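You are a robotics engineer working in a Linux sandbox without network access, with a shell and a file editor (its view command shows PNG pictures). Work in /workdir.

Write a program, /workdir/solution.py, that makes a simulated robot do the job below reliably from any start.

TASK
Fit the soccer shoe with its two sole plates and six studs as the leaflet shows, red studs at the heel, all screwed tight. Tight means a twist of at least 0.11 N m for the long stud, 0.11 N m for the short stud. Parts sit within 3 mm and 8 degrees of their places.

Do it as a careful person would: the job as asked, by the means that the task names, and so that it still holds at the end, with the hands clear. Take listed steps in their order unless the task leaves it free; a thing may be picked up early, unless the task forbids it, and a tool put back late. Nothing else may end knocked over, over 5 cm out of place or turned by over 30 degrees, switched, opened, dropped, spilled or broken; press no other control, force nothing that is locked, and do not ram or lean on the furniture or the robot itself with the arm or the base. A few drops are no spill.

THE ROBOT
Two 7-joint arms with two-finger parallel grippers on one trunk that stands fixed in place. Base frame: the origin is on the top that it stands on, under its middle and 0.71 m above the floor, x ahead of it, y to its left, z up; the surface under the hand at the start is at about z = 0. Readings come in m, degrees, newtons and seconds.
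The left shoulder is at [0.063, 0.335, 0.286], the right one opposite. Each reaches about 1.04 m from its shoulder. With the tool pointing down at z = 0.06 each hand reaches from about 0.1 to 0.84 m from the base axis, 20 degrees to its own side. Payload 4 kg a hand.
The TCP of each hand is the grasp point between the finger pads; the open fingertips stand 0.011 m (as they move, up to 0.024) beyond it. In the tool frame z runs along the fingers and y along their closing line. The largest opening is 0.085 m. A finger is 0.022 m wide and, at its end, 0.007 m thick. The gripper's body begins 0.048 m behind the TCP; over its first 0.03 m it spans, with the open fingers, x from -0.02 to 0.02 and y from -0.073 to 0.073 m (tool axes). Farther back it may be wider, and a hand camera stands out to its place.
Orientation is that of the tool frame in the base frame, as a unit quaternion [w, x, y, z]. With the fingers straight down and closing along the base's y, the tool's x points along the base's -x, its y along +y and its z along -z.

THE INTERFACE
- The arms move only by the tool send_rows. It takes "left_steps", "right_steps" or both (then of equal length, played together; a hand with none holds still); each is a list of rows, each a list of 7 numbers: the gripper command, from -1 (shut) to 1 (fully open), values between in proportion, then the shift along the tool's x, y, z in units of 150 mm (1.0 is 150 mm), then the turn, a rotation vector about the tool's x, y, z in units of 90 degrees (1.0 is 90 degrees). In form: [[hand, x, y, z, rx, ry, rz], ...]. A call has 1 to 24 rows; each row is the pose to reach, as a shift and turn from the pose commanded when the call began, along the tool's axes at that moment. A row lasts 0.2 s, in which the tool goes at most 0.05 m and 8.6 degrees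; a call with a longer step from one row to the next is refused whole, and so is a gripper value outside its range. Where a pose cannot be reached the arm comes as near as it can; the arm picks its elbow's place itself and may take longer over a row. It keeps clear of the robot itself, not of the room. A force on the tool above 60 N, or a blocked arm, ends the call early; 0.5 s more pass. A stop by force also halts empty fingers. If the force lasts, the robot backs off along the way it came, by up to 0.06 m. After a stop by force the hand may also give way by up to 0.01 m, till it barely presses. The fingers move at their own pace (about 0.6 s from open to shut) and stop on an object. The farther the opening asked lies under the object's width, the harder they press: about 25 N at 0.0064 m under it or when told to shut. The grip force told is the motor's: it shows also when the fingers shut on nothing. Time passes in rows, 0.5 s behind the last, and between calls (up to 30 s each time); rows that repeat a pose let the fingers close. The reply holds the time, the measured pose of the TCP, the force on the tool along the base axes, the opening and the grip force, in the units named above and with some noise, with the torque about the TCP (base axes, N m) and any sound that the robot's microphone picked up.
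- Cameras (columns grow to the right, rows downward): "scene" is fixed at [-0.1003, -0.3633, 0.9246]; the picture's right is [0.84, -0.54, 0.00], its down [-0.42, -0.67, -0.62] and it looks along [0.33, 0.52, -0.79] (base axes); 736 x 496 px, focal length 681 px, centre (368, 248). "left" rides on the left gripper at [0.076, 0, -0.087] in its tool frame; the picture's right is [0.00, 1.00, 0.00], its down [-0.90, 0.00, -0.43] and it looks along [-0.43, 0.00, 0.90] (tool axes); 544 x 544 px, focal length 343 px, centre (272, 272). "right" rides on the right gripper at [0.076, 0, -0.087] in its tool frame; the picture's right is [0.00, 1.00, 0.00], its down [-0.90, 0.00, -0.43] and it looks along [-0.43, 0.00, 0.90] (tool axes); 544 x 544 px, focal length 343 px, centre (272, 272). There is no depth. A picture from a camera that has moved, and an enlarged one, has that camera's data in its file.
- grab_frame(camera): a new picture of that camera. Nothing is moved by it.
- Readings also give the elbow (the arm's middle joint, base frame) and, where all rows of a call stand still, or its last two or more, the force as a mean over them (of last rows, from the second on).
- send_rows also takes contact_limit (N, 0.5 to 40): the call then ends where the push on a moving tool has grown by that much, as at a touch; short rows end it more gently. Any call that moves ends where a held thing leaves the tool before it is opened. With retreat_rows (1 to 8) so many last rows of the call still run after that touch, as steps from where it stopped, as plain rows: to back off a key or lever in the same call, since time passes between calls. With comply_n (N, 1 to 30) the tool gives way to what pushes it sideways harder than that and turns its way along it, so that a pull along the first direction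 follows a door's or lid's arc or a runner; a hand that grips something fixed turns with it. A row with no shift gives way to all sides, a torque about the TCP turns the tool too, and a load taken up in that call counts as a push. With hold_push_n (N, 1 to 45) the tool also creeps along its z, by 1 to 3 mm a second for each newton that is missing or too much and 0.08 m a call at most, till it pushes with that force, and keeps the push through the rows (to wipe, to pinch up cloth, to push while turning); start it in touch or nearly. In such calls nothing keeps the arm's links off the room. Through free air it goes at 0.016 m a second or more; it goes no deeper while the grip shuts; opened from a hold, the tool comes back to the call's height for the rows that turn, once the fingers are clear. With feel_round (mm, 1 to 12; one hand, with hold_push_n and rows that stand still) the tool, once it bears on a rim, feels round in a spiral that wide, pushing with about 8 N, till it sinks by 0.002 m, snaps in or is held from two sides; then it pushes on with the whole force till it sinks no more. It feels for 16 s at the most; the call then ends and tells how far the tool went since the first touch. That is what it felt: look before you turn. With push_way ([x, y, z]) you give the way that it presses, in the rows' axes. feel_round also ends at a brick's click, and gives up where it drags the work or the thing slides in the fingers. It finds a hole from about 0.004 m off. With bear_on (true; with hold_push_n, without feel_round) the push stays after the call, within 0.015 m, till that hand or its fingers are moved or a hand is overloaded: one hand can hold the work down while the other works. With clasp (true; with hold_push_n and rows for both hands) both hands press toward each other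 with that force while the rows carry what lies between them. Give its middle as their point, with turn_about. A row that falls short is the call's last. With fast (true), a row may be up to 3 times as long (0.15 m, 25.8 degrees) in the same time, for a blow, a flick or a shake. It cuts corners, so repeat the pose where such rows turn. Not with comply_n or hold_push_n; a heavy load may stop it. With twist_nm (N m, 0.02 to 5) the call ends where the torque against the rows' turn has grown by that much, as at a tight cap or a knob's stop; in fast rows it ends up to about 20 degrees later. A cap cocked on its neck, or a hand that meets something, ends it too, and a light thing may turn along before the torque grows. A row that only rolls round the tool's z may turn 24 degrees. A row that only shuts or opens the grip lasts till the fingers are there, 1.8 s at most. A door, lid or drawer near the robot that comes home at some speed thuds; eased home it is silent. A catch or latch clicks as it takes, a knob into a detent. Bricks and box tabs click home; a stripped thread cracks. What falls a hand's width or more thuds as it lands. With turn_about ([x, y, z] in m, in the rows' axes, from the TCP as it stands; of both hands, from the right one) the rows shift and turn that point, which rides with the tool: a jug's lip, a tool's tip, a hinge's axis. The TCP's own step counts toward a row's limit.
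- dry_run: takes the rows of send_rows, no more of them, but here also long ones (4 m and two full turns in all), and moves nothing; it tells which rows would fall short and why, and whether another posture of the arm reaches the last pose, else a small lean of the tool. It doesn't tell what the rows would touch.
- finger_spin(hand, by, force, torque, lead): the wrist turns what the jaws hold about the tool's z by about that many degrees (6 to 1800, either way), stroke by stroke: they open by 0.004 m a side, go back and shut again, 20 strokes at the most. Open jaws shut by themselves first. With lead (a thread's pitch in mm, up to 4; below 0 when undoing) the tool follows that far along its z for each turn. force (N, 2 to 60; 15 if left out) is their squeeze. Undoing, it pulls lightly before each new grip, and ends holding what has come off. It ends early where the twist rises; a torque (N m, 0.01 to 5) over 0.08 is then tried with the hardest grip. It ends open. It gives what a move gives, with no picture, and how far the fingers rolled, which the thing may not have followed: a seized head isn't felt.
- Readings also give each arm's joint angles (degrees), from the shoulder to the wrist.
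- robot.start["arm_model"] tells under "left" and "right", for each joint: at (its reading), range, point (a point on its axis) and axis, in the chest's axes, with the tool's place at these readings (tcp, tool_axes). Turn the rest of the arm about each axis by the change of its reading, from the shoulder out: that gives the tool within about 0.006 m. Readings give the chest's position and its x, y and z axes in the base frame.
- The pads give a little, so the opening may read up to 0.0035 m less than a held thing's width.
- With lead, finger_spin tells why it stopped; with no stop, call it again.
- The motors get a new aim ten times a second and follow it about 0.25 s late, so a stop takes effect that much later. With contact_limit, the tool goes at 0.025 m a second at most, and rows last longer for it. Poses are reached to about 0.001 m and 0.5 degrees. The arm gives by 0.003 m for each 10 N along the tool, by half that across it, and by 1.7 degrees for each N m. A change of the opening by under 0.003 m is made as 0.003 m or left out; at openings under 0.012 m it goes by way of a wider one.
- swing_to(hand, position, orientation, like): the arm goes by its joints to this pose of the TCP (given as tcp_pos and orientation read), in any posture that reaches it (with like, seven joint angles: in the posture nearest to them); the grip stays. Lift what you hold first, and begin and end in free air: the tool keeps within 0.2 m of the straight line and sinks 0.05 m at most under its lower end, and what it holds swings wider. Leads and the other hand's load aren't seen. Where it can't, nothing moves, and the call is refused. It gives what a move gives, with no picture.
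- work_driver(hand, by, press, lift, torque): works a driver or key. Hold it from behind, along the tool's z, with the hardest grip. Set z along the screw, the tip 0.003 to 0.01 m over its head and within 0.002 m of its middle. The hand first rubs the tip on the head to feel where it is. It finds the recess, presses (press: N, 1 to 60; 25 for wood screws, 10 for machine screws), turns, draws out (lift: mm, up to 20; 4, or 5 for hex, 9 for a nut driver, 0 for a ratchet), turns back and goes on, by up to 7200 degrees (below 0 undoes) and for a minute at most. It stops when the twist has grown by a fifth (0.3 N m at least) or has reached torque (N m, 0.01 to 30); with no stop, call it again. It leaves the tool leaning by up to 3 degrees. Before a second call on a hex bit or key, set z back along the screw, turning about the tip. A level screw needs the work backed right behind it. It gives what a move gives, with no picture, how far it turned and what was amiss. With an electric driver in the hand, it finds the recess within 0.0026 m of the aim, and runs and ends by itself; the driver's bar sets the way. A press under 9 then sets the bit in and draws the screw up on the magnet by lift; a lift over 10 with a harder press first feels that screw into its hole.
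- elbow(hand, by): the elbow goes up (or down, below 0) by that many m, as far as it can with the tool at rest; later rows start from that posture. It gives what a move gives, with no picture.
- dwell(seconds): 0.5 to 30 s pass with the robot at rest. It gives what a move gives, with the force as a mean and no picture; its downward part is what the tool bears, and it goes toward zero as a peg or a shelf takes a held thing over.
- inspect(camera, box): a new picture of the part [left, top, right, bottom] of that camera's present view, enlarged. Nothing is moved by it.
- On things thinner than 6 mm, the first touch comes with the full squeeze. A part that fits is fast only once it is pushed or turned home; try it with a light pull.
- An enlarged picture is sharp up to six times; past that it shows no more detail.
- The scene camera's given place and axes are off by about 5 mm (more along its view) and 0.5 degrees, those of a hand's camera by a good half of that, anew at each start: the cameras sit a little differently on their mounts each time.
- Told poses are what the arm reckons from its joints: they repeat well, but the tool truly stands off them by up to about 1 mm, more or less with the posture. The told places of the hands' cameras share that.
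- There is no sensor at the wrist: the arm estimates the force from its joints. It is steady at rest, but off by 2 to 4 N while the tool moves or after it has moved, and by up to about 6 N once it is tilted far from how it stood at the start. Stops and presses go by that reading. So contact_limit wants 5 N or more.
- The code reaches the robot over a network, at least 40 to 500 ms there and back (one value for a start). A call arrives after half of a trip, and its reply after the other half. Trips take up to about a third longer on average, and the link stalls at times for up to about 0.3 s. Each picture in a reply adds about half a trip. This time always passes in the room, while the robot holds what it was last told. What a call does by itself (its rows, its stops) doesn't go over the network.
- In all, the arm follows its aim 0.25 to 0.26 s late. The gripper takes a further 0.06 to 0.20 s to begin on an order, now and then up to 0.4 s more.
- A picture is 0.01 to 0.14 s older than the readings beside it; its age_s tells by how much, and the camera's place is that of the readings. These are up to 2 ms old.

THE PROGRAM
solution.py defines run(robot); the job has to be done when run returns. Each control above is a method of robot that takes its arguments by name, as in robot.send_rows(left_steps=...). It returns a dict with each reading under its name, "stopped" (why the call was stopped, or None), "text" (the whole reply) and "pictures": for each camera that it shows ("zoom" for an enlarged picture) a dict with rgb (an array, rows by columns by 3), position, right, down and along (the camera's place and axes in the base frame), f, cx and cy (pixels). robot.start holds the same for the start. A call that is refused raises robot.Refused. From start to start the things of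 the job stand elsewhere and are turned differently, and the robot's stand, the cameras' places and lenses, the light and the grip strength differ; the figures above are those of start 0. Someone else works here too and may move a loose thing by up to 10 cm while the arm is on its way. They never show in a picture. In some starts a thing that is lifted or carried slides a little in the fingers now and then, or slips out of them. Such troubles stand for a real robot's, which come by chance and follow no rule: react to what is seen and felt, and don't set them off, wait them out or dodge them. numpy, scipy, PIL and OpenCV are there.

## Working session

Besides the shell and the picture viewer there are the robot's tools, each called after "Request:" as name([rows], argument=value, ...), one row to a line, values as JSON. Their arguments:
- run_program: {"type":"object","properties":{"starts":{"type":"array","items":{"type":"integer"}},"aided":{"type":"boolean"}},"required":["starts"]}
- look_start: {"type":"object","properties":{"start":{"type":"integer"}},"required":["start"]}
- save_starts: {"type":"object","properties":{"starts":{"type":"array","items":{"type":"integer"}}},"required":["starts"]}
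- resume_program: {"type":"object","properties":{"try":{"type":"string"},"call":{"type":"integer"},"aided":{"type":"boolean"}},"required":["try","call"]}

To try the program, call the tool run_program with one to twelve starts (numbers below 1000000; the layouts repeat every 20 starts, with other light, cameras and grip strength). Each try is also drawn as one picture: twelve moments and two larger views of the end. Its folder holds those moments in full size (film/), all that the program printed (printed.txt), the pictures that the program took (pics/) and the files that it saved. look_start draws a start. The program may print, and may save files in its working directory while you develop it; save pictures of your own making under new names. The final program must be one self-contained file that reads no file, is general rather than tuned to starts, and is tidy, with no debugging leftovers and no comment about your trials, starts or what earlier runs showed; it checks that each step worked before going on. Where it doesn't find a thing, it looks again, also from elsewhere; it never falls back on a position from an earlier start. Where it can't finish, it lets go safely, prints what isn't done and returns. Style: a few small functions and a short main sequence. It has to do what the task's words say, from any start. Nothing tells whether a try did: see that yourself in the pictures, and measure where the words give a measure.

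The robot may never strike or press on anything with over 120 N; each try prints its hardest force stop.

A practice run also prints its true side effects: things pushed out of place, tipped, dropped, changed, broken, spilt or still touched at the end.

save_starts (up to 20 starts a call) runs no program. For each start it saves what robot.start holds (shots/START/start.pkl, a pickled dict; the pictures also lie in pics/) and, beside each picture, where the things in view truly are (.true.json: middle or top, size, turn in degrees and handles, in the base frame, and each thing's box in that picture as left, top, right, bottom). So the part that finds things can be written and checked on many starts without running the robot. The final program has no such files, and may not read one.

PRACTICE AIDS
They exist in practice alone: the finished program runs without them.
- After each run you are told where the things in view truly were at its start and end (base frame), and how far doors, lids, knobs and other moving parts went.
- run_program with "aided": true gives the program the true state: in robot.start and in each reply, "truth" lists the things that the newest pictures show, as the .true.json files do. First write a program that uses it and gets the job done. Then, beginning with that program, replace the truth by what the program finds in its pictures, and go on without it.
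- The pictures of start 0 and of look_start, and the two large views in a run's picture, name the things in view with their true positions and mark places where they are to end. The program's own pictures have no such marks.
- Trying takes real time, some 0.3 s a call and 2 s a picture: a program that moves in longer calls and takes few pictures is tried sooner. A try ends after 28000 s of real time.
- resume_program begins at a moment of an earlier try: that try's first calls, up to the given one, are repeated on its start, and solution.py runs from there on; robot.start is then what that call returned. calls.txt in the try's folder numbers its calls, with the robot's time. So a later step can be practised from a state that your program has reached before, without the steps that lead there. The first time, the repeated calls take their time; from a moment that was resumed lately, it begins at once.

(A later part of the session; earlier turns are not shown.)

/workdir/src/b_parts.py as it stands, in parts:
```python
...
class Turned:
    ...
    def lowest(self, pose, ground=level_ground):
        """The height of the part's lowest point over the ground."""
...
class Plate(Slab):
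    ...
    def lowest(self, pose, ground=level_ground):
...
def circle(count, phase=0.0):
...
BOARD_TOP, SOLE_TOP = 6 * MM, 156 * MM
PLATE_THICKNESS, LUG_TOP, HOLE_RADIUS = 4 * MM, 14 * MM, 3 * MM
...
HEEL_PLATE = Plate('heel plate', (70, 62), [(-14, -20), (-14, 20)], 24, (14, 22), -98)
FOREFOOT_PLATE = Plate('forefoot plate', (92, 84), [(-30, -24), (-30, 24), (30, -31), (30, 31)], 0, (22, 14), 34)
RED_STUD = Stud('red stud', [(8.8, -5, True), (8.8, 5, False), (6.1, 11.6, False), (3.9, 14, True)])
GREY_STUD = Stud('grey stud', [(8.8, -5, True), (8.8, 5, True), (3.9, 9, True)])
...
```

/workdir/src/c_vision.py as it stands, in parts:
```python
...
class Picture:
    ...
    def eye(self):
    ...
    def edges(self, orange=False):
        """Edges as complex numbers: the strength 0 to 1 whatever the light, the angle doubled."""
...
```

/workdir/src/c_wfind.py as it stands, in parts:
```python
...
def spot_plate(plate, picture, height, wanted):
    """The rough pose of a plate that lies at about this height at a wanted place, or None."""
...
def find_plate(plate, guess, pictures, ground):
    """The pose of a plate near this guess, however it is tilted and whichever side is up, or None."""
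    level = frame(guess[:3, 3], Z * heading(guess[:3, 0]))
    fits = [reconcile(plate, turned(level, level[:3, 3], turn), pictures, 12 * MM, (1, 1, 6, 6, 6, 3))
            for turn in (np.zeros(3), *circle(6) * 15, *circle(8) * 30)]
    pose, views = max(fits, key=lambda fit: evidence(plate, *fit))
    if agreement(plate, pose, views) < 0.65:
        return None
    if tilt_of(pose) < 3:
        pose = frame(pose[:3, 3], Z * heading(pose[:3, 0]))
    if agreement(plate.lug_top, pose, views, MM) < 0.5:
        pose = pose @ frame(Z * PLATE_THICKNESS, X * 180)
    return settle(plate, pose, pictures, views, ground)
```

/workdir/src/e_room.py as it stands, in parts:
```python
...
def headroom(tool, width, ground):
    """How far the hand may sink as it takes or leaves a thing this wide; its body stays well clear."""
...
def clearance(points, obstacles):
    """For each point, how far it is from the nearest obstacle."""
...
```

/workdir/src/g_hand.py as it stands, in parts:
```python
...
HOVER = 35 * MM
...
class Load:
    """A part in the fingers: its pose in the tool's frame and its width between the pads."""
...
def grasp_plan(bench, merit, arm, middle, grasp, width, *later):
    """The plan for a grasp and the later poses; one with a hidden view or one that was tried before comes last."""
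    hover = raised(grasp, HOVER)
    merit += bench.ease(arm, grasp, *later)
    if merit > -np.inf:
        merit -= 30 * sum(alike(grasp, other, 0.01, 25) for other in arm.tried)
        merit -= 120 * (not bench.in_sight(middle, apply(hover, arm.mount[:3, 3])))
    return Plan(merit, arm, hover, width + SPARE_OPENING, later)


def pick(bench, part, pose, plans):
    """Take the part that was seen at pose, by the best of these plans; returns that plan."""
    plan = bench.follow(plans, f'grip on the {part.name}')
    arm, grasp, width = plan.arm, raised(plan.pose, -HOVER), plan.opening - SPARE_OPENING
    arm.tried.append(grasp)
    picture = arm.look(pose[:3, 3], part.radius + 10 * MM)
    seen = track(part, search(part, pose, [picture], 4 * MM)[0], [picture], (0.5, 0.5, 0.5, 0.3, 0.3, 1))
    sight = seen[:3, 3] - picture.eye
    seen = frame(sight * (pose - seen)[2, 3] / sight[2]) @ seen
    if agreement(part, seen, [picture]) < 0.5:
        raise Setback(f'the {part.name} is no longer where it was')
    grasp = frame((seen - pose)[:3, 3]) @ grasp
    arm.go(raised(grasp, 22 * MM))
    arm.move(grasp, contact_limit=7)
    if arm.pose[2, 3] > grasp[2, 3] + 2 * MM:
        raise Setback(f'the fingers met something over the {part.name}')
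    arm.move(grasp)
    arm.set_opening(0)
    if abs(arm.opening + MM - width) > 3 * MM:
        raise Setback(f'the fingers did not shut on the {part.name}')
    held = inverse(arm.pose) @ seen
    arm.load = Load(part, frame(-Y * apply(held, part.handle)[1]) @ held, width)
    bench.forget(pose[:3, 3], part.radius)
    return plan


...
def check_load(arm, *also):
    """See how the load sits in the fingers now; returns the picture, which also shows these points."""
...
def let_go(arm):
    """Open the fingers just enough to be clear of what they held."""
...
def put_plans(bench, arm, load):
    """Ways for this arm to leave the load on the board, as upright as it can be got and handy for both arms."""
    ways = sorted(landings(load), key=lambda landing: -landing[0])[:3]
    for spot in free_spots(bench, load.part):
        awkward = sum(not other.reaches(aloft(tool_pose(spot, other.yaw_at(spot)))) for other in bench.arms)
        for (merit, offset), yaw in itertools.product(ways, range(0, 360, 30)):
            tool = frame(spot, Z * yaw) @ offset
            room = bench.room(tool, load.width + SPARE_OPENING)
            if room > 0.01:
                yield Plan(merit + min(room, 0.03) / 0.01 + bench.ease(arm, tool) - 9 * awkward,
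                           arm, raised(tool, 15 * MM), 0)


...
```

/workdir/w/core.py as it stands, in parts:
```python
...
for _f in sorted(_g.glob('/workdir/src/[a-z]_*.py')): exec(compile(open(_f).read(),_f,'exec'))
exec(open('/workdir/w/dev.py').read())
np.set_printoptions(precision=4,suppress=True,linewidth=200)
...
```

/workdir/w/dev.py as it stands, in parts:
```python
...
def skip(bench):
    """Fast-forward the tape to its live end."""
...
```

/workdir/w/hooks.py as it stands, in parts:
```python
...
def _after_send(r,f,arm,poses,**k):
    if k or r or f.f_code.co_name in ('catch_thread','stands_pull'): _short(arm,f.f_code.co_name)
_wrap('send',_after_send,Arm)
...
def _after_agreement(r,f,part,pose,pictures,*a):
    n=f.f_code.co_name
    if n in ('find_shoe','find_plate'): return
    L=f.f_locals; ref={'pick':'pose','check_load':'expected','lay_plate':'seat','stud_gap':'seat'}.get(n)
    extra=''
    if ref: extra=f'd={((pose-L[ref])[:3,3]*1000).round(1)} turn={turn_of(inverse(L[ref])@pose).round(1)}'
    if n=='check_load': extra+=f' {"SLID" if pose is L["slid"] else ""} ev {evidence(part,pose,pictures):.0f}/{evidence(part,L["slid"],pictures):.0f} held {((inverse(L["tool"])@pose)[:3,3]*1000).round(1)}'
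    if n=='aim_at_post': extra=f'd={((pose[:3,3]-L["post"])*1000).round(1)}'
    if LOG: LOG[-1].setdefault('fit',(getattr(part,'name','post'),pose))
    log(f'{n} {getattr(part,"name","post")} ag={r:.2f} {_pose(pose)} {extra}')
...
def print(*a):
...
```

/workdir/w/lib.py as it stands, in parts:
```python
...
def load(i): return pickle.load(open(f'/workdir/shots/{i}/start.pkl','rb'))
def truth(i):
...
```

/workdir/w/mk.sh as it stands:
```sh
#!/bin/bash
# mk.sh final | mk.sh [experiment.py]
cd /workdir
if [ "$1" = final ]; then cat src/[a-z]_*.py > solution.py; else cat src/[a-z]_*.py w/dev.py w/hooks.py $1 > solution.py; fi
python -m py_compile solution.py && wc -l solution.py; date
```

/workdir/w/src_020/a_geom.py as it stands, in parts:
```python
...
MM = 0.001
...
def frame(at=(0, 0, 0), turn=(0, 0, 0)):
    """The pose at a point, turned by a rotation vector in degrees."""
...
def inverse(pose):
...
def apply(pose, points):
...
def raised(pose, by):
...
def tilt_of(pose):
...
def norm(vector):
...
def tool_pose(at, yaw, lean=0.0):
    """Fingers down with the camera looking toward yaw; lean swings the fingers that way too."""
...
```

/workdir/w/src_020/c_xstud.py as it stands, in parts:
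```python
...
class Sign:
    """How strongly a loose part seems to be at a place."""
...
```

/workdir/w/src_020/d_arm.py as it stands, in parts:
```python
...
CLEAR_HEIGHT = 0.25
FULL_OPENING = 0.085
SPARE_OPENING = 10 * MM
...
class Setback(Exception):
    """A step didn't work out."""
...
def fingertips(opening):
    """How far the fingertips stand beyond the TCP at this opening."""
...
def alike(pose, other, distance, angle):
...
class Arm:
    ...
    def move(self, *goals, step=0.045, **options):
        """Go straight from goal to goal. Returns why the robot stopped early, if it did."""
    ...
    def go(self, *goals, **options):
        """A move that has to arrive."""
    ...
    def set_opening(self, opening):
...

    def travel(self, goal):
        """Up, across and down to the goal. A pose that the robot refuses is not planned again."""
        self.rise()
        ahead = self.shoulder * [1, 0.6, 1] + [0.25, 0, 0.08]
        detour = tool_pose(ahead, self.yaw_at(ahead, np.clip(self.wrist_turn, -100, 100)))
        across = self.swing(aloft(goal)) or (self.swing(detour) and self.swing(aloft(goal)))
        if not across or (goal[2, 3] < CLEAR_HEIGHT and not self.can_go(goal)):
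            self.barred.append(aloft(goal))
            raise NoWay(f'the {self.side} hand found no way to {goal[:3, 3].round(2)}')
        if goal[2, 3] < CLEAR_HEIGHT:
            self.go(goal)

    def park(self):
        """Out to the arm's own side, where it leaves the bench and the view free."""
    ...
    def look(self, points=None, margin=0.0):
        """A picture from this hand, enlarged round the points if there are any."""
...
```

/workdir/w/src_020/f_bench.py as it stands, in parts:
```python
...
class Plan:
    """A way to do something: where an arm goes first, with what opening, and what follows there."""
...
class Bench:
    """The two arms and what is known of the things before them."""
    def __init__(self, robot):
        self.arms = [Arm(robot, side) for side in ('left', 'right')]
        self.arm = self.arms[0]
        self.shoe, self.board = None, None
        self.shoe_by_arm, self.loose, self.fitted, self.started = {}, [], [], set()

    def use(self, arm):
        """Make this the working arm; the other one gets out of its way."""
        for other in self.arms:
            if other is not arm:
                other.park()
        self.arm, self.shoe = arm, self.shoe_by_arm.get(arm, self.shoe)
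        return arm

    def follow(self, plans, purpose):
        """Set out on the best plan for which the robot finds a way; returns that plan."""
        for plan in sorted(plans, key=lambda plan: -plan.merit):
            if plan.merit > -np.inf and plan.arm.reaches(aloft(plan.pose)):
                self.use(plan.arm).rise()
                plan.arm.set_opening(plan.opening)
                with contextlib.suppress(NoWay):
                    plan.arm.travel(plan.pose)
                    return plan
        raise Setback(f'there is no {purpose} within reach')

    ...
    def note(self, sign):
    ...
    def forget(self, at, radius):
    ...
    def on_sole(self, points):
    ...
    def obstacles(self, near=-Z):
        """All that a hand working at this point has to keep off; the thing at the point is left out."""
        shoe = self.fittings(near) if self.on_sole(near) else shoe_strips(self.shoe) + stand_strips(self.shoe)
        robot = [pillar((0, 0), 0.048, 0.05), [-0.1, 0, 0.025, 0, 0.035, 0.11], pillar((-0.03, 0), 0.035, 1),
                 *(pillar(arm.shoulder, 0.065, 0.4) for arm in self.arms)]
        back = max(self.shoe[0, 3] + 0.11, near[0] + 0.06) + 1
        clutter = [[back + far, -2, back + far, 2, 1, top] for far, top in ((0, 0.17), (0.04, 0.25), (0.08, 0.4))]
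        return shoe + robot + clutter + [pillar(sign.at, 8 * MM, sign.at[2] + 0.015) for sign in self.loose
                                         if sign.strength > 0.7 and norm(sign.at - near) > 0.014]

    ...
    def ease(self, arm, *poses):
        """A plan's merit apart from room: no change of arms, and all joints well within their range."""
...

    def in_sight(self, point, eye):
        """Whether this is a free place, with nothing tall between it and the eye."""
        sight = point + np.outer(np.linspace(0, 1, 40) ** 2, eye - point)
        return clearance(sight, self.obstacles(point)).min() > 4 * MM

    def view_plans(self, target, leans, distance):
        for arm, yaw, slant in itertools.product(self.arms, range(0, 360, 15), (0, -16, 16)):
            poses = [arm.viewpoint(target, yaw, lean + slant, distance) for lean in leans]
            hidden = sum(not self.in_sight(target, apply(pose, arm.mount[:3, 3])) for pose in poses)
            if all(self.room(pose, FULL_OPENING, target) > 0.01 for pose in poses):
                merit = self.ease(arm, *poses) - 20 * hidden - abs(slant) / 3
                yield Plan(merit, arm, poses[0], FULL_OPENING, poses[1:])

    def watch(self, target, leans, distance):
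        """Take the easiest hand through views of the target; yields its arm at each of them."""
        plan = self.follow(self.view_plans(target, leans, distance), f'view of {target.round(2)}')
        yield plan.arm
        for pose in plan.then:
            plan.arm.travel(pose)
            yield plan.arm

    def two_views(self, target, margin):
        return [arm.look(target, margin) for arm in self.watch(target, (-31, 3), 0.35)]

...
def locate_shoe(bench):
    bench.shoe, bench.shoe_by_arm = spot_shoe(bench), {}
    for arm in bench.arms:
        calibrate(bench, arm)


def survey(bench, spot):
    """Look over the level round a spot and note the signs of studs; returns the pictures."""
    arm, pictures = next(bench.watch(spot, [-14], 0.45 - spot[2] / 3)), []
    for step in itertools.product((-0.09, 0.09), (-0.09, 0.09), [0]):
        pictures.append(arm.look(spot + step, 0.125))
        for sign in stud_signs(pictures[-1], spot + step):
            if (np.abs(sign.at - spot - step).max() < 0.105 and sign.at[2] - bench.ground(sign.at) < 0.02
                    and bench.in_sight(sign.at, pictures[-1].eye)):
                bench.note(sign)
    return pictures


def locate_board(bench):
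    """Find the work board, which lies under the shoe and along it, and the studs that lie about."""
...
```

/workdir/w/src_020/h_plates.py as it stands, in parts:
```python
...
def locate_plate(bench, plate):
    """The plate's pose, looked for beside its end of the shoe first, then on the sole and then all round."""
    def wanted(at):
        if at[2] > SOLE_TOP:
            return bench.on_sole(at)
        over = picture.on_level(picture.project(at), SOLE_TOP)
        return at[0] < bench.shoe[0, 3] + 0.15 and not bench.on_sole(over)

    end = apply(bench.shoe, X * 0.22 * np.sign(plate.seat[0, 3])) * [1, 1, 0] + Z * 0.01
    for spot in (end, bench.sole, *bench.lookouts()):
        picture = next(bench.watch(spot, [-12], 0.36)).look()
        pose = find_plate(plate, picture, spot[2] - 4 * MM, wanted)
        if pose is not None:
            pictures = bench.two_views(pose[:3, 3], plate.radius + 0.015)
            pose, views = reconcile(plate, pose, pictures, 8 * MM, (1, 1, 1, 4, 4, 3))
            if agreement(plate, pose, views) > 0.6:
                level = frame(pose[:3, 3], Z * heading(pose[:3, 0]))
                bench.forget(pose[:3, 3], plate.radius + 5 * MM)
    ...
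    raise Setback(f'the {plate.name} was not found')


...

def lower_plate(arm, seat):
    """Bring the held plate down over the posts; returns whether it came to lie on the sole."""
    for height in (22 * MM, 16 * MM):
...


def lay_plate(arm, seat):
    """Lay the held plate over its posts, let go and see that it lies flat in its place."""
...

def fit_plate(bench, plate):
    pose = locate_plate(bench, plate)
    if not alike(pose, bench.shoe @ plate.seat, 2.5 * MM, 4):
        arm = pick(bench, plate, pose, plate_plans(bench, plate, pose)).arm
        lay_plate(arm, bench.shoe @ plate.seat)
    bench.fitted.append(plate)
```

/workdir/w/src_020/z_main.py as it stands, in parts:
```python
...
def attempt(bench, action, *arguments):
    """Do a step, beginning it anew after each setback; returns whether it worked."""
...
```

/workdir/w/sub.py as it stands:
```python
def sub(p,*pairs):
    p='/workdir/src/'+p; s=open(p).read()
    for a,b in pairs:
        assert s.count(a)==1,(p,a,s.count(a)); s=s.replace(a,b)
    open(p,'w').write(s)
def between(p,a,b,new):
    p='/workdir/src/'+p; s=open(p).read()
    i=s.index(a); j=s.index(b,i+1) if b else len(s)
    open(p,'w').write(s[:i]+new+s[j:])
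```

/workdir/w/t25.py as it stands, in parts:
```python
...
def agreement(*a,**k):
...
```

```bash
cd /workdir && cat > /tmp/e.py <<'E'
import sys; sys.path.insert(0,'/workdir/w')
from sub import *
sub('c_wfind.py',('if agreement(plate.lug_top, pose, views, MM) < 0.5:','if all(agreement(plate.lug_top, pose, [view], MM) < 0.5 for view in views):'))
sub('d_arm.py',('''    def travel(self, goal):''','''    def travel(self, goal, **options):'''),
('''        if goal[2, 3] < CLEAR_HEIGHT:
            self.go(goal)''','''        if goal[2, 3] < CLEAR_HEIGHT:
            self.go(goal, **options)'''))
sub('f_bench.py',
('''        self.shoe_by_arm, self.loose, self.fitted, self.started = {}, [], [], set()
''','''        self.shoe_by_arm, self.loose, self.fitted, self.started = {}, [], [], set()
        self.daring = 0.0
'''),
('''        """Set out on the best plan for which the robot finds a way; returns that plan."""
''','''        """Set out on the best plan for which the robot finds a way; returns that plan.

        If there is none, later plans may reach farther toward the back of the bench, feeling their way.
        """
        options = {'contact_limit': 10} if self.daring else {}
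'''),
('''                    plan.arm.travel(plan.pose)
                    return plan
''','''                    plan.arm.travel(plan.pose, **options)
                    return plan
        self.daring += 0.025
'''),
('near[0] + 0.06) + 1','near[0] + 0.045) + self.daring + 1'),
('''    def in_sight(self, point, eye):
        """Whether this is a free place, with nothing tall between it and the eye."""
        sight = point + np.outer(np.linspace(0, 1, 40) ** 2, eye - point)
        return clearance(sight, self.obstacles(point)).min() > 4 * MM

    def view_plans(self, target, leans, distance):
''','''    def hidden(self, point, eye, radius=0.0):
        """The share of a place that is not free, or has something tall between it and the eye."""
        ends = point + circle(6 if radius else 1)[:, None] * radius
        sights = ends + np.linspace(0, 1, 40)[:, None] ** 2 * (eye - ends)
        return np.mean(clearance(sights, self.obstacles(point)).min(1) < 4 * MM)

    def view_plans(self, target, leans, distance, radius):
'''),
('''            hidden = sum(not self.in_sight(target, apply(pose, arm.mount[:3, 3])) for pose in poses)
            if all(self.room(pose, FULL_OPENING, target) > 0.01 for pose in poses):
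''','''            if all(self.room(pose, FULL_OPENING, target) > 0.01 for pose in poses):
                hidden = sum(self.hidden(target, apply(pose, arm.mount[:3, 3]), radius) for pose in poses)
'''),
('self.ease(arm, *poses) - 20 * hidden','self.ease(arm, *poses) - 30 * hidden'),
('def watch(self, target, leans, distance):','def watch(self, target, leans, distance, radius=0.0):'),
('self.view_plans(target, leans, distance)','self.view_plans(target, leans, distance, radius)'),
('''    def two_views(self, target, margin):
        return [arm.look(target, margin) for arm in self.watch(target, (-31, 3), 0.35)]''',
'''    def two_views(self, target, margin, radius=0.0):
        return [arm.look(target, margin) for arm in self.watch(target, (-31, 3), 0.35, radius)]'''),
('and bench.in_sight(sign.at, pictures[-1].eye)','and not bench.hidden(sign.at, pictures[-1].eye)'))
sub('g_hand.py',('(not bench.in_sight(middle, apply(hover, arm.mount[:3, 3])))','bench.hidden(middle, apply(hover, arm.mount[:3, 3]))'),
('''def pick(''','''def approach(grasp, width):
    """The poses that lead to a grasp. Where the fingers hardly span the part, one goes first and lines it up."""
    if width + SPARE_OPENING < FULL_OPENING:
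        return [grasp]
    pad = Y * FULL_OPENING / 2 + Z * fingertips(FULL_OPENING)
    rolled = grasp @ frame(pad, X * 10) @ frame(-pad)
    return [rolled @ frame(Y * 4 * MM), rolled @ frame(-Y * 2 * MM), grasp @ frame(-Y * 2 * MM)]


def shut_on(arm, part, pose, poses, width):
    """Feel the way through these poses and shut the fingers on the part that is at pose."""
    for goal in poses:
        arm.move(goal, goal, contact_limit=7)
        if (inverse(goal) @ arm.pose)[2, 3] < -2 * MM:
            raise Setback(f'the fingers met something at the {part.name}')
    arm.move(goal)
    arm.set_opening(0)
    if abs(arm.opening + MM - width) > 3 * MM:
        raise Setback(f'the fingers did not shut on the {part.name}')
    held = inverse(arm.pose) @ pose
    arm.load = Load(part, frame(-Y * apply(held, part.handle)[1]) @ held, width)


def pick('''))
between('g_hand.py',"    grasp = frame((seen - pose)[:3, 3]) @ grasp","    bench.forget(pose[:3, 3], part.radius)",
'''    poses = approach(frame((seen - pose)[:3, 3]) @ grasp, width)
    arm.go(raised(poses[0], 22 * MM))
    shut_on(arm, part, seen, poses, width)
''')
between('h_plates.py',"        pose = find_plate(plate, picture,","def lower_plate",'''        pose = spot_plate(plate, picture, spot[2] - 4 * MM, wanted)
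        if pose is not None:
            pictures = bench.two_views(apply(pose, Z * 8 * MM), plate.radius + 0.015, 0.03)
            pose = find_plate(plate, pose, pictures, bench.ground)
        if pose is not None:
            bench.forget(pose[:3, 3], plate.radius + 5 * MM)
            return pose
    raise Setback(f'the {plate.name} was not found')


def lug_hold(plate, quarter, lean=0):
    """The tool's pose in the plate's frame as it holds the lug, and the width between the pads."""
    width = plate.lug_size[1 - quarter % 2]
    tips = plate.handle + Z * (PLATE_THICKNESS + 2 * MM + 11 * MM * abs(np.sin(np.radians(lean))))
    return tool_pose(tips, 90 * quarter, lean) @ frame(-Z * fingertips(width)), width


def edge_hold(plate, quarter, lean):
    """The same for a plate that lies upside down and is held by its long edges."""
    width = plate.size[1]
    tips = frame(plate.handle / 3 + Z * (PLATE_THICKNESS + 4 * MM), X * 180)
    return tips @ tool_pose((0, 0, 0), 90 * quarter, lean) @ frame(-Z * fingertips(width)), width


def plate_plans(bench, plate, pose):
    """Ways to take the plate: by its lug, so that it can be brought to its seat, or by its edges."""
    upright = tilt_of(pose) < 90
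    for quarter, lean in itertools.product(range(0, 4, 1 if upright else 2), range(-24, 25, 6)):
        hold, width = (lug_hold if upright else edge_hold)(plate, quarter, lean)
        lift = max(1.5 * MM - headroom(pose @ hold, width, bench.ground), 0)
        grasp, later = raised(pose @ hold, lift), [bench.shoe @ plate.seat @ hold] * upright
        room = min(bench.room(tool, width + SPARE_OPENING, pose[:3, 3]) for tool in approach(grasp, width))
        merit = min(room, 0.012) / MM - abs(lean) / 4 - width * upright / 0.01 - lift / MM
        for arm in bench.arms if room > 0 and lift < 3.5 * MM else ():
            yield grasp_plan(bench, merit, arm, pose[:3, 3] + Z * 0.01, grasp, width, *later)


def way_out(bench, plate, pose):
    """The shift that leads the plate farthest into the open, and not up the board's edge."""
    def merit(shift):
        path = np.outer(np.linspace(0.2, 1, 5), shift)
        climb = plate.lowest(pose, bench.ground) - min(plate.lowest(frame(step) @ pose, bench.ground) for step in path)
        room = np.minimum(clearance((pose[:3, 3] + path) * [1, 1, 0], bench.obstacles(pose[:3, 3])), 0.1)
        return room.mean() + room[-1] - (climb > 3 * MM)

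    return max([*circle(24) * 0.04, *circle(24) * 0.07], key=merit)


def drag_plans(bench, plate, pose, shift):
    """Ways to set the shut fingertips on the plate and to draw it along by this shift."""
    for offset in (np.zeros(3), *circle(8) * [*plate.size / 3, 0]):
        spot = apply(pose, offset + Z * PLATE_THICKNESS * (tilt_of(pose) < 90))
        for yaw, lean in itertools.product(range(0, 360, 15), range(-45, 46, 15)):
            tool = tool_pose(spot, yaw, lean) @ frame(-X * np.sign(lean) * 11 * MM - Z * fingertips(0))
            room = min(bench.room(frame(shift * share) @ tool, 0, pose[:3, 3]) for share in (0, 0.5, 1))
            merit = min(room, 0.015) / MM - abs(lean) / 10 - norm(offset - shift) / 0.01 * 0
            for arm in bench.arms if room > 2 * MM else ():
                yield Plan(merit - norm(offset) / 0.01 + bench.ease(arm, tool), arm, raised(tool, HOVER), 0)


def drag_plate(bench, plate, pose):
    """Press on a plate that can't be taken where it lies, and draw it into the open."""
    shift = way_out(bench, plate, pose)
    plan = bench.follow(drag_plans(bench, plate, pose, shift), f'hold on the {plate.name}')
    arm = plan.arm
    arm.move(raised(plan.pose, -HOVER - 15 * MM), contact_limit=7, step=4 * MM)
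    arm.move(frame(shift) @ arm.pose, step=4 * MM, hold_push_n=8, push_way=(-arm.pose[2, :3]).tolist())
    arm.go(raised(arm.pose, 0.03))


def turn_over(bench):
    """Pass a plate that is held by its edges to the other hand, which takes it by the lug."""
    giver, taker = sorted(bench.arms, key=lambda arm: arm is not bench.arm)
    plate, back = giver.load.part, frame(-Z * 0.1)

    def merit(meeting):
        shown, (hold, _) = meeting
        return (bench.ease(giver, shown @ inverse(giver.load.held))
                + bench.ease(taker, shown @ hold, shown @ hold @ back, bench.shoe @ plate.seat @ hold))

    middle = frame((bench.shoe[0, 3], 0, 0.33), X * 90 * np.sign(giver.shoulder[1]))
    shown, (hold, width) = max(itertools.product([middle @ frame(turn=Z * turn) for turn in range(0, 360, 30)],
                                                 [lug_hold(plate, quarter) for quarter in (1, 3)]), key=merit)
    giver.travel(shown @ inverse(giver.load.held))
    check_load(giver)
    shown = giver.pose @ giver.load.held
    taker.set_opening(width + SPARE_OPENING)
    taker.travel(shown @ hold @ back)
    taker.go(shown @ hold @ frame(-Z * 22 * MM))
    leaver = taker
    try:
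        shut_on(taker, plate, shown, [shown @ hold], width)
        leaver, bench.arm = giver, taker
    finally:
        let_go(leaver)
        leaver.move(leaver.pose @ back, contact_limit=10)
        leaver.park()
    bench.use(taker)


''')
between('h_plates.py',"def fit_plate",None,'''def fit_plate(bench, plate):
    pose = locate_plate(bench, plate)
    if not alike(pose, bench.shoe @ plate.seat, 2.5 * MM, 4):
        plans = list(plate_plans(bench, plate, pose))
        if all(plan.merit < -25 for plan in plans) and not bench.on_sole(pose[:3, 3]):
            drag_plate(bench, plate, pose)
            raise Setback(f'the {plate.name} had to be drawn into the open first')
        pick(bench, plate, pose, plans)
        if tilt_of(pose) > 90:
            turn_over(bench)
        lay_plate(bench.arm, bench.shoe @ plate.seat)
    bench.fitted.append(plate)
''')
sub('h_plates.py',(" - norm(offset - shift) / 0.01 * 0"," - norm(offset) / 0.01"),("Plan(merit - norm(offset) / 0.01 + ","Plan(merit + "))
sub('z_main.py',('''    for arm in bench.arms:
        arm.barred.clear()
    for setbacks in range(8):''','''    bench.daring = 0.0
    for arm in bench.arms:
        arm.barred.clear()
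    for setbacks in range(12):'''))
E
python /tmp/e.py; grep -n "in_sight" src/*.py; cat w/t15.py | head -50
```

```text
from off import *
import time,sys
class R:
    Refused=KeyError
D=data()
def lean(t): return np.degrees(np.arcsin(-np.cross(t[:3,1],t[:3,2])[2]))
def top(plans): return max(plans,key=lambda p:p.merit)
def one(s):
    r=R(); r.start=load(s); b=Bench(r); d=D[s]; out=[]
    P=[fl(p) for p in d['pics'] if p.e['tag']=='tile'][:8]; b.shoe=P[0].e['shoe']; b.board=find_board(P,frame(b.shoe[:3, 3] * [1, 1, 0] - X * 0.04, Z * heading(b.shoe[:3, 0])))
    b.fitted=[HEEL_PLATE,FOREFOOT_PLATE]
    v=top(b.view_plans(b.sole,[-14],0.45-b.sole[2]/3)); out.append(f'{s} sole view {v.merit:.1f} {v.pose[:3,3].round(2)}')
    for t in d['studs']: b.note(Sign(2,RED_STUD if t['name'][0]=='l' else GREY_STUD,np.array([*t['centre'][:2],0.01])))
    for k in range(6):
        P=[fl(p) for p in d['pics'] if p.e['tag']=='stud' and p.e['k']==k]
        if len(P)<2: continue
        t=P[0].e['t']; stud=RED_STUD if t['name'][0]=='l' else GREY_STUD; at=P[0].e['at']
        if t['tilt']==0 and at[0]>0.13: continue
        pose=find_stud(stud,at*[1,1,0]+Z*b.ground(at),P,b.ground); post=apply(b.shoe,POST_PLACES[1 if stud is RED_STUD else 4]); keep=list(b.loose)
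        line=f'  {s} {stud.name} '
        for n in range(4):
            t0=time.time(); p=top(stud_plans(b,stud,pose,post)); held=inverse(raised(p.pose,-HOVER))@pose
            line+=f'{(pose[:2,3]*1000).round()} t{tilt_of(pose):.0f} grip {p.merit:.0f} {p.arm.side[0]} lean {lean(p.pose):.0f} ({time.time()-t0:.0f}s)'
            if p.then: break
            b.forget(pose[:3,3],0.014)
            q=top(put_plans(b,p.arm,Load(stud,held,STUD_WIDTH))); pose=raised(q.pose,-15*MM)@held; tl=tilt_of(pose)
            line+=f' put {q.merit:.0f} lean {lean(q.pose):.0f} t{tl:.0f} -> '
            ax=np.cross(Z,pose[:3,2]); ax/=norm(ax)+1e-9
            pose=frame(pose[:3,3],ax*(0 if tl<35 else 90)); pose=raised(pose,0.006-stud.lowest(pose))
        b.loose=keep; out.append(line)
    return '\n'.join(out)
from multiprocessing import Pool
for o in Pool(2).imap(one,[int(s) for s in sys.argv[1:] if int(s) in D]): print(o,flush=True)
```

```bash
cd /workdir && cat > /tmp/e.py <<'E'
import sys; sys.path.insert(0,'/workdir/w')
from sub import *
sub('f_bench.py',('''        for other in self.arms:
            if other is not arm:
                other.park()
        self.arm, self.shoe = arm, self.shoe_by_arm.get(arm, self.shoe)
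''','''        self.arm, self.shoe = arm, self.shoe_by_arm.get(arm, self.shoe)
        for other in self.arms:
            if other is not arm:
                other.park()
'''))
sub('h_plates.py',('''    leaver = taker
    try:
        shut_on(taker, plate, shown, [shown @ hold], width)
        leaver, bench.arm = giver, taker
    finally:
        let_go(leaver)
        leaver.move(leaver.pose @ back, contact_limit=10)
        leaver.park()
''','''    try:
        shut_on(taker, plate, shown, [shown @ hold], width)
    finally:
        leaver = giver if taker.holding else taker
        let_go(leaver)
        leaver.move(leaver.pose @ back, contact_limit=10)
'''))
E
python /tmp/e.py; sed -n '108,114p' runs/020_start4/calls.txt | cut -c1-150; sed -n '56,60p' runs/020_start8/calls.txt | cut -c1-150;  sed -n '56,60p' runs/020_start15/calls.txt | cut -c1-150
sed -i "s/if n in ('find_shoe','find_plate'): return/if n in ('find_shoe','spot_plate') or part in (HEEL_PLATE.lug_top,FOREFOOT_PLATE.lug_top): return/; s/('catch_thread','stands_pull')/('catch_thread','stands_pull','shut_on','turn_over','drag_plate')/" w/hooks.py
cat > w/e6.py <<'E'

def _run(robot):
    bench=Bench(robot); locate_shoe(bench); locate_board(bench); skip(bench)
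    bench.fitted=list(DONE)
    for arm in bench.arms: let_go(arm)
    attempt(bench,fit_plate,PLATE)
E
(cat w/e6.py; echo "SOURCE=('020_start8',58); DONE=[]; PLATE=HEEL_PLATE") > /tmp/x.py; w/mk.sh /tmp/x.py
```

```text
108 192.7 s send_rows
109 193.7 s send_rows
110 195.5 s send_rows
111 198.0 s swing_to
112 199.0 s send_rows
113 200.6 s send_rows
114 202.3 s swing_to
56 114.3 s send_rows
57 115.4 s send_rows
58 117.0 s send_rows
59 118.1 s send_rows
60 119.8 s send_rows
56 104.1 s send_rows
57 106.0 s send_rows
58 108.2 s swing_to
59 109.3 s send_rows
60 110.8 s send_rows
1665 solution.py
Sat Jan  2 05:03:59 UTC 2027
```

Request:
resume_program(try="020_start8", call=58, aided=true)

```text
start 8: the program crashed; ended at 142 s after 9 calls; force stops 0; side effects: none; picture: runs/021_start8/film.png
truly, at the start (base frame, m): heel plate middle [0.382, 0.232, 0.013], turned 110.0 degrees; clamped soccer shoe middle [0.342, 0.0, 0.086], turned -90.0 degrees; forefoot plate middle [0.337, -0.212, 0.013], turned -90.0 degrees; long stud middle [0.247, 0.077, 0.016], turned 76.0 degrees; long stud middle [0.154, -0.017, 0.008], turned 85.0 degrees; short stud middle [0.21, 0.142, 0.013], turned -78.0 degrees; short stud middle [0.195, 0.02, 0.013], turned 124.0 degrees; short stud middle [0.23, -0.067, 0.013], turned 22.0 degrees; short stud middle [0.202, -0.182, 0.013], turned 140.0 degrees; front short carton flap middle [0.525, -0.271, 0.145], turned to -0.0 degrees (shut 0.0, open 160.0); stud leaflet middle [0.591, 0.247, 0.264], turned -90.0 degrees; left long carton flap middle [0.678, -0.197, 0.15], turned to 0.0 degrees (shut 0.0, open 160.0); packing tape middle [0.681, -0.263, 0.147], its own corners [[0.457, -0.238, 0.106], [0.461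, -0.31, 0.106], [0.905, -0.289, 0.106], [0.901, -0.217, 0.106]], 90% lying open; right long carton flap middle [0.684, -0.33, 0.15], turned to 0.0 degrees (shut 0.0, open 160.0); Tempo Run packing slip middle [0.693, -0.263, 0.126], its own corners [[0.556, -0.374, 0.126], [0.835, -0.367, 0.127], [0.83, -0.151, 0.127], [0.551, -0.159, 0.126]], 100% lying open; shipping carton middle [0.681, -0.263, 0.074], turned -87.0 degrees
truly, at the end (base frame, m): heel plate middle [0.296, 0.135, 0.018], turned 22.0 degrees; clamped soccer shoe middle [0.342, 0.0, 0.086], turned -90.0 degrees; forefoot plate middle [0.337, -0.212, 0.013], turned -90.0 degrees; long stud middle [0.247, 0.077, 0.016], turned 76.0 degrees; long stud middle [0.154, -0.017, 0.008], turned 85.0 degrees; short stud middle [0.21, 0.142, 0.013], turned -78.0 degrees; short stud middle [0.195, 0.02, 0.013], turned 124.0 degrees; short stud middle [0.23, -0.067, 0.013], turned 22.0 degrees; short stud middle [0.202, -0.182, 0.013], turned 140.0 degrees; stud leaflet middle [0.591, 0.247, 0.264], turned -90.0 degrees; cream work board middle [0.302, 0.0, 0.003], turned -90.0 degrees; shoe box lid middle [0.657, 0.237, 0.125], turned to -0.0 degrees (shut 0.0, open 165.0); shoe box middle [0.656, 0.251, 0.064], turned -88.0 degrees
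truly, parts that move: front short carton flap turns from 0 (shut) to 160 (open) degrees: -0 at the start, -0 to -0 on the way, -0 at the end; left long carton flap turns from 0 (shut) to 160 (open) degrees: 0 at the start, 0 to 0 on the way, 0 at the end; right long carton flap turns from 0 (shut) to 160 (open) degrees: 0 at the start, 0 to 0 on the way, 0 at the end; shoe box lid turns from 0 (shut) to 165 (open) degrees: -0 at the start, -0 to -0 on the way, -0 at the end
Traceback (most recent call last):
  File "solution.py", line 1650, in run
    try: _run(Tape(robot,*SOURCE))
         ~~~~^^^^^^^^^^^^^^^^^^^^^
  File "solution.py", line 1664, in _run
    attempt(bench,fit_plate,PLATE)
    ~~~~~~~^^^^^^^^^^^^^^^^^^^^^^^
  File "solution.py", line 1607, in wrapped
    r=old(*a,**k)
  File "solution.py", line 1514, in attempt
    action(bench, *arguments)
    ~~~~~~^^^^^^^^^^^^^^^^^^^
  File "solution.py", line 1313, in fit_plate
    plans = list(plate_plans(bench, plate, pose))
  File "solution.py", line 1215, in plate_plans
    grasp, later = raised(pose @ hold, lift), [bench.shoe @ plate.seat @ hold] * upright
                                              ~~~~~~~~~~~~~~~~~~~~~~~~~~~~~~~~~^~~~~~~~~
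TypeError: can't multiply sequence by non-int of type 'numpy.bool'
```

```bash
cd /workdir && cat > /tmp/e.py <<'E'
import sys; sys.path.insert(0,'/workdir/w')
from sub import *
sub('h_plates.py',('[bench.shoe @ plate.seat @ hold] * upright','[bench.shoe @ plate.seat @ hold] if upright else []'))
E
python /tmp/e.py; cd w; cat > t26.py <<'E'
from off import *
import time,sys
class R: Refused=KeyError
def lean(t): return np.degrees(np.arcsin(-np.cross(t[:3,1],t[:3,2])[2]))
def top(plans): return max(plans,key=lambda p:p.merit,default=None)
def bench_of(s):
    r=R(); r.start=load(s); b=Bench(r); T=truth(s); t=[t for t in T if 'clamped' in t['name']][0]
    b.shoe=frame([*t['centre'][:2],SOLE_TOP],Z*t['yaw']); b.board=frame(b.shoe[:3,3]*[1,1,0]-X*0.04,Z*-90)
    for t in T:
        if t['name'].endswith(' stud'): b.note(Sign(2,RED_STUD if t['name'][0]=='l' else GREY_STUD,np.array([*t['centre'][:2],0.01])))
    return b
def one(k):
    rng=np.random.default_rng(k); s=k%20; b=bench_of(s); plate=(HEEL_PLATE,FOREFOOT_PLATE)[rng.integers(2)]; flip=rng.integers(2)
    while True:
        d=rng.uniform([-0.25,-0.28],[0.08,0.28]); at=b.shoe[:3,3]*[1,1,0]+[*d,0]
        if clearance(at,b.obstacles()[:10])>0.03 and (abs(d[1])<0.08 or d[0]+plate.size[1]/2<0.11): break
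    pose=frame(at,Z*rng.uniform(0,360))@frame(turn=X*180*flip)@frame(turn=Y*-11*(flip and plate is HEEL_PLATE)); pose=raised(pose,-plate.lowest(pose,b.ground))
    b.forget(pose[:3,3],plate.radius+5*MM)
    line=f'{s} {plate.name[0]} {"DOWN" if flip else "up"} {(d*1000).round()} '
    for n in range(6):
        t0=time.time(); p=top(plate_plans(b,plate,pose))
        if p and p.merit>-25: line+=f'grip {p.merit:.0f} lean {lean(p.pose):.0f}'; break
        sh=way_out(b,plate,pose); q=top(drag_plans(b,plate,pose,sh))
        if q is None or q.merit==-np.inf: line+='none, '; b.daring+=0.025; continue
        line+=f'drag {(sh[:2]*1000).round()} m{q.merit:.0f} lean {lean(q.pose):.0f} ({time.time()-t0:.0f}s), '
        pose=frame(sh)@pose; pose=raised(pose,-plate.lowest(pose,b.ground)); b.forget(pose[:3,3],plate.radius+5*MM)
    else: line+='FAIL'
    return line
if __name__=='__main__':
    from multiprocessing import Pool
    for o in Pool(2).imap(one,range(int(sys.argv[1]),int(sys.argv[2]))): print(o,flush=True)
E
OMP_NUM_THREADS=1 python t26.py 0 80
```

```text
0 f DOWN [-161. -257.] grip 14 lean 0
1 h DOWN [  64. -199.] drag [-49. -49.] m11 lean -45 (2s), grip 8 lean -5
2 f up [-151.  176.] grip 8 lean 0
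3 f up [-172.  169.] grip 8 lean 0
4 f DOWN [-81. 267.] grip 5 lean 18
5 f DOWN [-156. -250.] grip 4 lean -12
6 h DOWN [-137.  -73.] grip 11 lean 11
7 f DOWN [-176. -112.] grip 12 lean 0
8 f up [ 10. 207.] grip 6 lean 12
9 h DOWN [-155.   58.] grip 11 lean 11
10 f DOWN [-181.  184.] drag [ -0. -40.] m10 lean 0 (3s), drag [-61. -35.] m11 lean 0 (3s), grip -0 lean 18
11 h up [-241. -197.] grip 10 lean 0
12 f up [  62. -174.] drag [-35. -61.] m11 lean 30 (2s), grip 10 lean 0
13 f DOWN [ 32. 174.] drag [-18.  68.] m11 lean 30 (2s), grip 6 lean -12
14 h DOWN [-131.  114.] grip 10 lean -5
15 f DOWN [-202.  123.] grip 9 lean 0
16 f DOWN [-108. -227.] grip 11 lean 0
17 f DOWN [-197.   32.] grip 9 lean 0
18 f up [-210. -104.] grip 8 lean 6
19 f up [-230. -106.] grip 9 lean 0
0 f up [ -98. -212.] grip 13 lean 0
1 h DOWN [-221.   73.] grip 4 lean 1
2 f up [-184. -230.] grip 6 lean -24
3 h DOWN [ -38. -208.] grip 9 lean 7
4 h up [-116.   42.] grip 8 lean 0
5 f up [-250. -159.] grip 11 lean 0
6 f up [-194.   30.] grip 8 lean 6
7 h DOWN [-146. -212.] grip 13 lean -11
8 f DOWN [-141.  211.] grip 10 lean 0
9 f up [-162. -208.] grip 11 lean 0
10 h up [-108. -228.] grip 11 lean 0
11 f DOWN [-228.   97.] grip 11 lean 0
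12 f up [-143.  105.] grip 8 lean -6
13 f up [-62. 229.] grip 5 lean -12
14 h up [ 10. 213.] grip -2 lean 6
15 h up [-99. 244.] grip 9 lean 0
16 h up [-119.  221.] grip 6 lean 0
17 h DOWN [ -32. -241.] grip 12 lean 5
18 h up [-168.  123.] grip 9 lean 0
19 f DOWN [ -72. -204.] grip 13 lean 0
0 f DOWN [-21. 247.] grip 9 lean -6
1 f DOWN [   3. -209.] grip 12 lean 6
2 h DOWN [-105.  201.] grip -1 lean -11
3 f DOWN [-176.  141.] grip -3 lean 0
4 f up [-165.  -53.] grip 10 lean 0
5 f DOWN [-76. 148.] grip -3 lean 18
6 f DOWN [-225. -127.] grip 12 lean -6
7 h DOWN [-144. -168.] grip 13 lean 11
8 h up [-76. 152.] grip 6 lean 6
9 h up [-246.  155.] grip 7 lean -6
10 f DOWN [ -37. -244.] grip 14 lean 0
11 h DOWN [-149. -137.] grip 13 lean -11
12 f DOWN [-248.   28.] grip 6 lean 0
13 f up [  58. -221.] grip -7 lean 24
14 h up [ -79. -235.] grip 12 lean 0
15 f DOWN [-174.   -4.] drag [ -0. -70.] m15 lean -15 (3s), grip 12 lean 0
16 h DOWN [-172.   60.] grip 2 lean 11
17 h DOWN [-95. 191.] grip 11 lean 11
18 f up [-181.  194.] grip 2 lean 18
19 f DOWN [  23. -215.] grip 7 lean -6
0 h up [-241. -249.] grip 11 lean 0
1 h up [  63. -172.] drag [-35. -61.] m8 lean -45 (2s), grip 10 lean 0
2 h DOWN [-155.  108.] grip 13 lean -11
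3 h DOWN [  77. -170.] drag [-35. -61.] m5 lean 0 (2s), grip 14 lean 11
4 f DOWN [ -77. -243.] grip 13 lean 0
5 h up [-175.  247.] grip 5 lean 0
6 f DOWN [ -21. -239.] grip 14 lean 0
7 f up [-208.    8.] grip 8 lean 0
8 h up [-43. 266.] grip 8 lean 0
9 h DOWN [-76. 204.] grip 9 lean -5
10 f up [ -99. -164.] grip 11 lean 0
11 f up [-76. 146.] grip 5 lean 12
12 f DOWN [-212.  121.] drag [-49. -49.] m10 lean 0 (3s), grip 7 lean -12
13 f up [-150. -130.] grip 11 lean 0
14 h DOWN [ -77. -278.] grip 9 lean -7
15 f up [-199.   92.] grip 8 lean 0
16 f DOWN [ -12. -236.] grip 13 lean 0
17 h DOWN [ -68. -143.] drag [ -0. -70.] m14 lean 30 (2s), grip 10 lean 1
18 f up [-143.   45.] grip 8 lean 0
19 h DOWN [-238. -231.] grip 14 lean -11
```

```bash
cd /workdir && sed -i 's/range(-45, 46, 15)/range(-45, 31, 15)/' src/h_plates.py && w/mk.sh /tmp/x.py
```

```text
1665 solution.py
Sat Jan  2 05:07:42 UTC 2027
```

Request:
resume_program(try="020_start8", call=58, aided=true)

```text
start 8: the program ran to its end; ended at 191 s after 37 calls; force stops 0; side effects: none; picture: runs/022_start8/film.png
truly, at the start (base frame, m): heel plate middle [0.382, 0.232, 0.013], turned 110.0 degrees; clamped soccer shoe middle [0.342, 0.0, 0.086], turned -90.0 degrees; forefoot plate middle [0.337, -0.212, 0.013], turned -90.0 degrees; long stud middle [0.247, 0.077, 0.016], turned 76.0 degrees; long stud middle [0.154, -0.017, 0.008], turned 85.0 degrees; short stud middle [0.21, 0.142, 0.013], turned -78.0 degrees; short stud middle [0.195, 0.02, 0.013], turned 124.0 degrees; short stud middle [0.23, -0.067, 0.013], turned 22.0 degrees; short stud middle [0.202, -0.182, 0.013], turned 140.0 degrees; front short carton flap middle [0.525, -0.271, 0.145], turned to -0.0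 degrees (shut 0.0, open 160.0); stud leaflet middle [0.591, 0.247, 0.264], turned -90.0 degrees; left long carton flap middle [0.678, -0.197, 0.15], turned to 0.0 degrees (shut 0.0, open 160.0); packing tape middle [0.681, -0.263, 0.147], its own corners [[0.457, -0.238, 0.106], [0.461, -0.31, 0.106], [0.905, -0.289, 0.106], [0.901, -0.217, 0.106]], 90% lying open; right long carton flap middle [0.684, -0.33, 0.15], turned to 0.0 degrees (shut 0.0, open 160.0); Tempo Run packing slip middle [0.693, -0.263, 0.126], its own corners [[0.556, -0.374, 0.126], [0.835, -0.367, 0.127], [0.83, -0.151, 0.127], [0.551, -0.159, 0.126]], 100% lying open; shipping carton middle [0.681, -0.263, 0.074], turned -87.0 degrees
truly, at the end (base frame, m): heel plate middle [0.341, 0.098, 0.163], turned -91.0 degrees; clamped soccer shoe middle [0.342, 0.0, 0.086], turned -90.0 degrees; forefoot plate middle [0.337, -0.212, 0.013], turned -90.0 degrees; long stud middle [0.247, 0.077, 0.016], turned 76.0 degrees; long stud middle [0.154, -0.017, 0.008], turned 85.0 degrees; short stud middle [0.21, 0.142, 0.013], turned -78.0 degrees; short stud middle [0.195, 0.02, 0.013], turned 124.0 degrees; short stud middle [0.23, -0.067, 0.013], turned 22.0 degrees; short stud middle [0.202, -0.182, 0.013], turned 140.0 degrees; cream work board middle [0.302, 0.0, 0.003], turned -90.0 degrees; stud leaflet middle [0.591, 0.247, 0.264], turned -90.0 degrees; shoe box lid middle [0.657, 0.237, 0.125], turned to -0.0 degrees (shut 0.0, open 165.0); shoe box middle [0.656, 0.251, 0.064], turned -88.0 degrees; left long carton flap middle [0.678, -0.197, 0.15], turned to 0.0 degrees (shut 0.0, open 160.0)
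truly, parts that move: front short carton flap turns from 0 (shut) to 160 (open) degrees: -0 at the start, -0 to -0 on the way, -0 at the end; left long carton flap turns from 0 (shut) to 160 (open) degrees: 0 at the start, 0 to 0 on the way, 0 at the end; right long carton flap turns from 0 (shut) to 160 (open) degrees: 0 at the start, 0 to 0 on the way, 0 at the end; shoe box lid turns from 0 (shut) to 165 (open) degrees: -0 at the start, -0 to -0 on the way, -0 at the end
```

```bash
cd /workdir && cut -c1-220 runs/022_start8/log.txt
```

```text
#72 find_plate heel plate ag=0.95 [369.  283.8   4.5] tilt 6 
#72 LOCATED heel plate [369.7 283.1   6.5] tilt 6 ('heel plate', [0.37, 0.283, 0.013], 8)
#76 plan grip on the heel plate 8.7 left True [380.7 307.2  69.5] yaw -28 lean 3
#77 pick heel plate ag=0.79 [369.2 283.    6.5] tilt 7 d=[-0.5 -0.1  0. ] turn=[-0.3  0.7  0.1]
#79 [169.3] shut_on l p=[380.1 307.6  35.2] F=[0.7, -0.8, -0.2] w=24.4 q7=-135.5  
#80 [170.2] shut_on l p=[380.4 306.8  34.2] F=[-0.3, -0.3, 0.5] w=24.4 q7=-134.9  
#81 [171.3] shut_on l p=[380.5 306.6  34.1] F=[-0.4, -0.2, 1.6] w=13.9 q7=-134.8  
#86 check_load heel plate ag=0.83 [342.3  97.7 200.3] tilt 1 d=[ 0.5  0.2 -0. ] turn=[-0.  -0.   0.5]  ev 43/50 held [  1.2 -24.2  29.7]
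#88 check_load heel plate ag=0.85 [340.8  97.7 177.7] tilt 0 d=[ 0. -0. -0.] turn=[ 0. -0. -0.]  ev 47/48 held [  1.3 -24.1  29.7]
#90 check_load heel plate ag=0.84 [341.9  98.6 171.6] tilt 1 d=[-0.  0. -0.] turn=[ 0.  0. -0.]  ev 49/51 held [  1.3 -24.1  29.7]
#92 [188.4] lower_plate l p=[340.5  74.  188. ] F=[1.1, -0.1, 1.7] w=13.9 q7=-41.3 stopped in row 11 (left hand): the force on the tool changed by as much as was asked; the commanded pose now l 
#95 lay_plate heel plate ag=0.91 [341.6  97.5 157.7] tilt 1 d=[ 0.1 -0.4  1.9] turn=[ 0.4 -0.7 -0.6]
#95 ==== [191.0] fit_plate ['heel plate'] True
```

```bash
cd /workdir && (cat w/e6.py; echo "SOURCE=('020_start8',64); DONE=[]; PLATE=HEEL_PLATE") > /tmp/x.py; w/mk.sh /tmp/x.py
```

```text
1665 solution.py
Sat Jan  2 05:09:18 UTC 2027
```

Request:
resume_program(try="020_start8", call=64, aided=true)

```text
start 8: the program ran to its end; ended at 201 s after 36 calls; force stops 0; side effects: none; picture: runs/023_start8/film.png
truly, at the start (base frame, m): heel plate middle [0.382, 0.232, 0.013], turned 110.0 degrees; clamped soccer shoe middle [0.342, 0.0, 0.086], turned -90.0 degrees; forefoot plate middle [0.337, -0.212, 0.013], turned -90.0 degrees; long stud middle [0.247, 0.077, 0.016], turned 76.0 degrees; long stud middle [0.154, -0.017, 0.008], turned 85.0 degrees; short stud middle [0.21, 0.142, 0.013], turned -78.0 degrees; short stud middle [0.195, 0.02, 0.013], turned 124.0 degrees; short stud middle [0.23, -0.067, 0.013], turned 22.0 degrees; short stud middle [0.202, -0.182, 0.013], turned 140.0 degrees; front short carton flap middle [0.525, -0.271, 0.145], turned to -0.0 degrees (shut 0.0, open 160.0); stud leaflet middle [0.591, 0.247, 0.264], turned -90.0 degrees; left long carton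 flap middle [0.678, -0.197, 0.15], turned to 0.0 degrees (shut 0.0, open 160.0); packing tape middle [0.681, -0.263, 0.147], its own corners [[0.457, -0.238, 0.106], [0.461, -0.31, 0.106], [0.905, -0.289, 0.106], [0.901, -0.217, 0.106]], 90% lying open; right long carton flap middle [0.684, -0.33, 0.15], turned to 0.0 degrees (shut 0.0, open 160.0); Tempo Run packing slip middle [0.693, -0.263, 0.126], its own corners [[0.556, -0.374, 0.126], [0.835, -0.367, 0.127], [0.83, -0.151, 0.127], [0.551, -0.159, 0.126]], 100% lying open; shipping carton middle [0.681, -0.263, 0.074], turned -87.0 degrees
truly, at the end (base frame, m): heel plate middle [0.342, 0.098, 0.163], turned -90.0 degrees; clamped soccer shoe middle [0.342, 0.0, 0.086], turned -90.0 degrees; forefoot plate middle [0.337, -0.212, 0.013], turned -90.0 degrees; long stud middle [0.247, 0.077, 0.016], turned 76.0 degrees; long stud middle [0.154, -0.017, 0.008], turned 85.0 degrees; short stud middle [0.21, 0.142, 0.013], turned -78.0 degrees; short stud middle [0.195, 0.02, 0.013], turned 124.0 degrees; short stud middle [0.23, -0.067, 0.013], turned 22.0 degrees; short stud middle [0.202, -0.182, 0.013], turned 140.0 degrees; cream work board middle [0.302, 0.0, 0.003], turned -90.0 degrees; stud leaflet middle [0.591, 0.247, 0.264], turned -90.0 degrees; shoe box lid middle [0.657, 0.237, 0.125], turned to -0.0 degrees (shut 0.0, open 165.0); shoe box middle [0.656, 0.251, 0.064], turned -88.0 degrees; left long carton flap middle [0.678, -0.197, 0.15], turned to 0.0 degrees (shut 0.0, open 160.0)
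truly, parts that move: front short carton flap turns from 0 (shut) to 160 (open) degrees: -0 at the start, -0 to -0 on the way, -0 at the end; left long carton flap turns from 0 (shut) to 160 (open) degrees: 0 at the start, 0 to 0 on the way, 0 at the end; right long carton flap turns from 0 (shut) to 160 (open) degrees: 0 at the start, 0 to 0 on the way, 0 at the end; shoe box lid turns from 0 (shut) to 165 (open) degrees: -0 at the start, -0 to -0 on the way, -0 at the end
```

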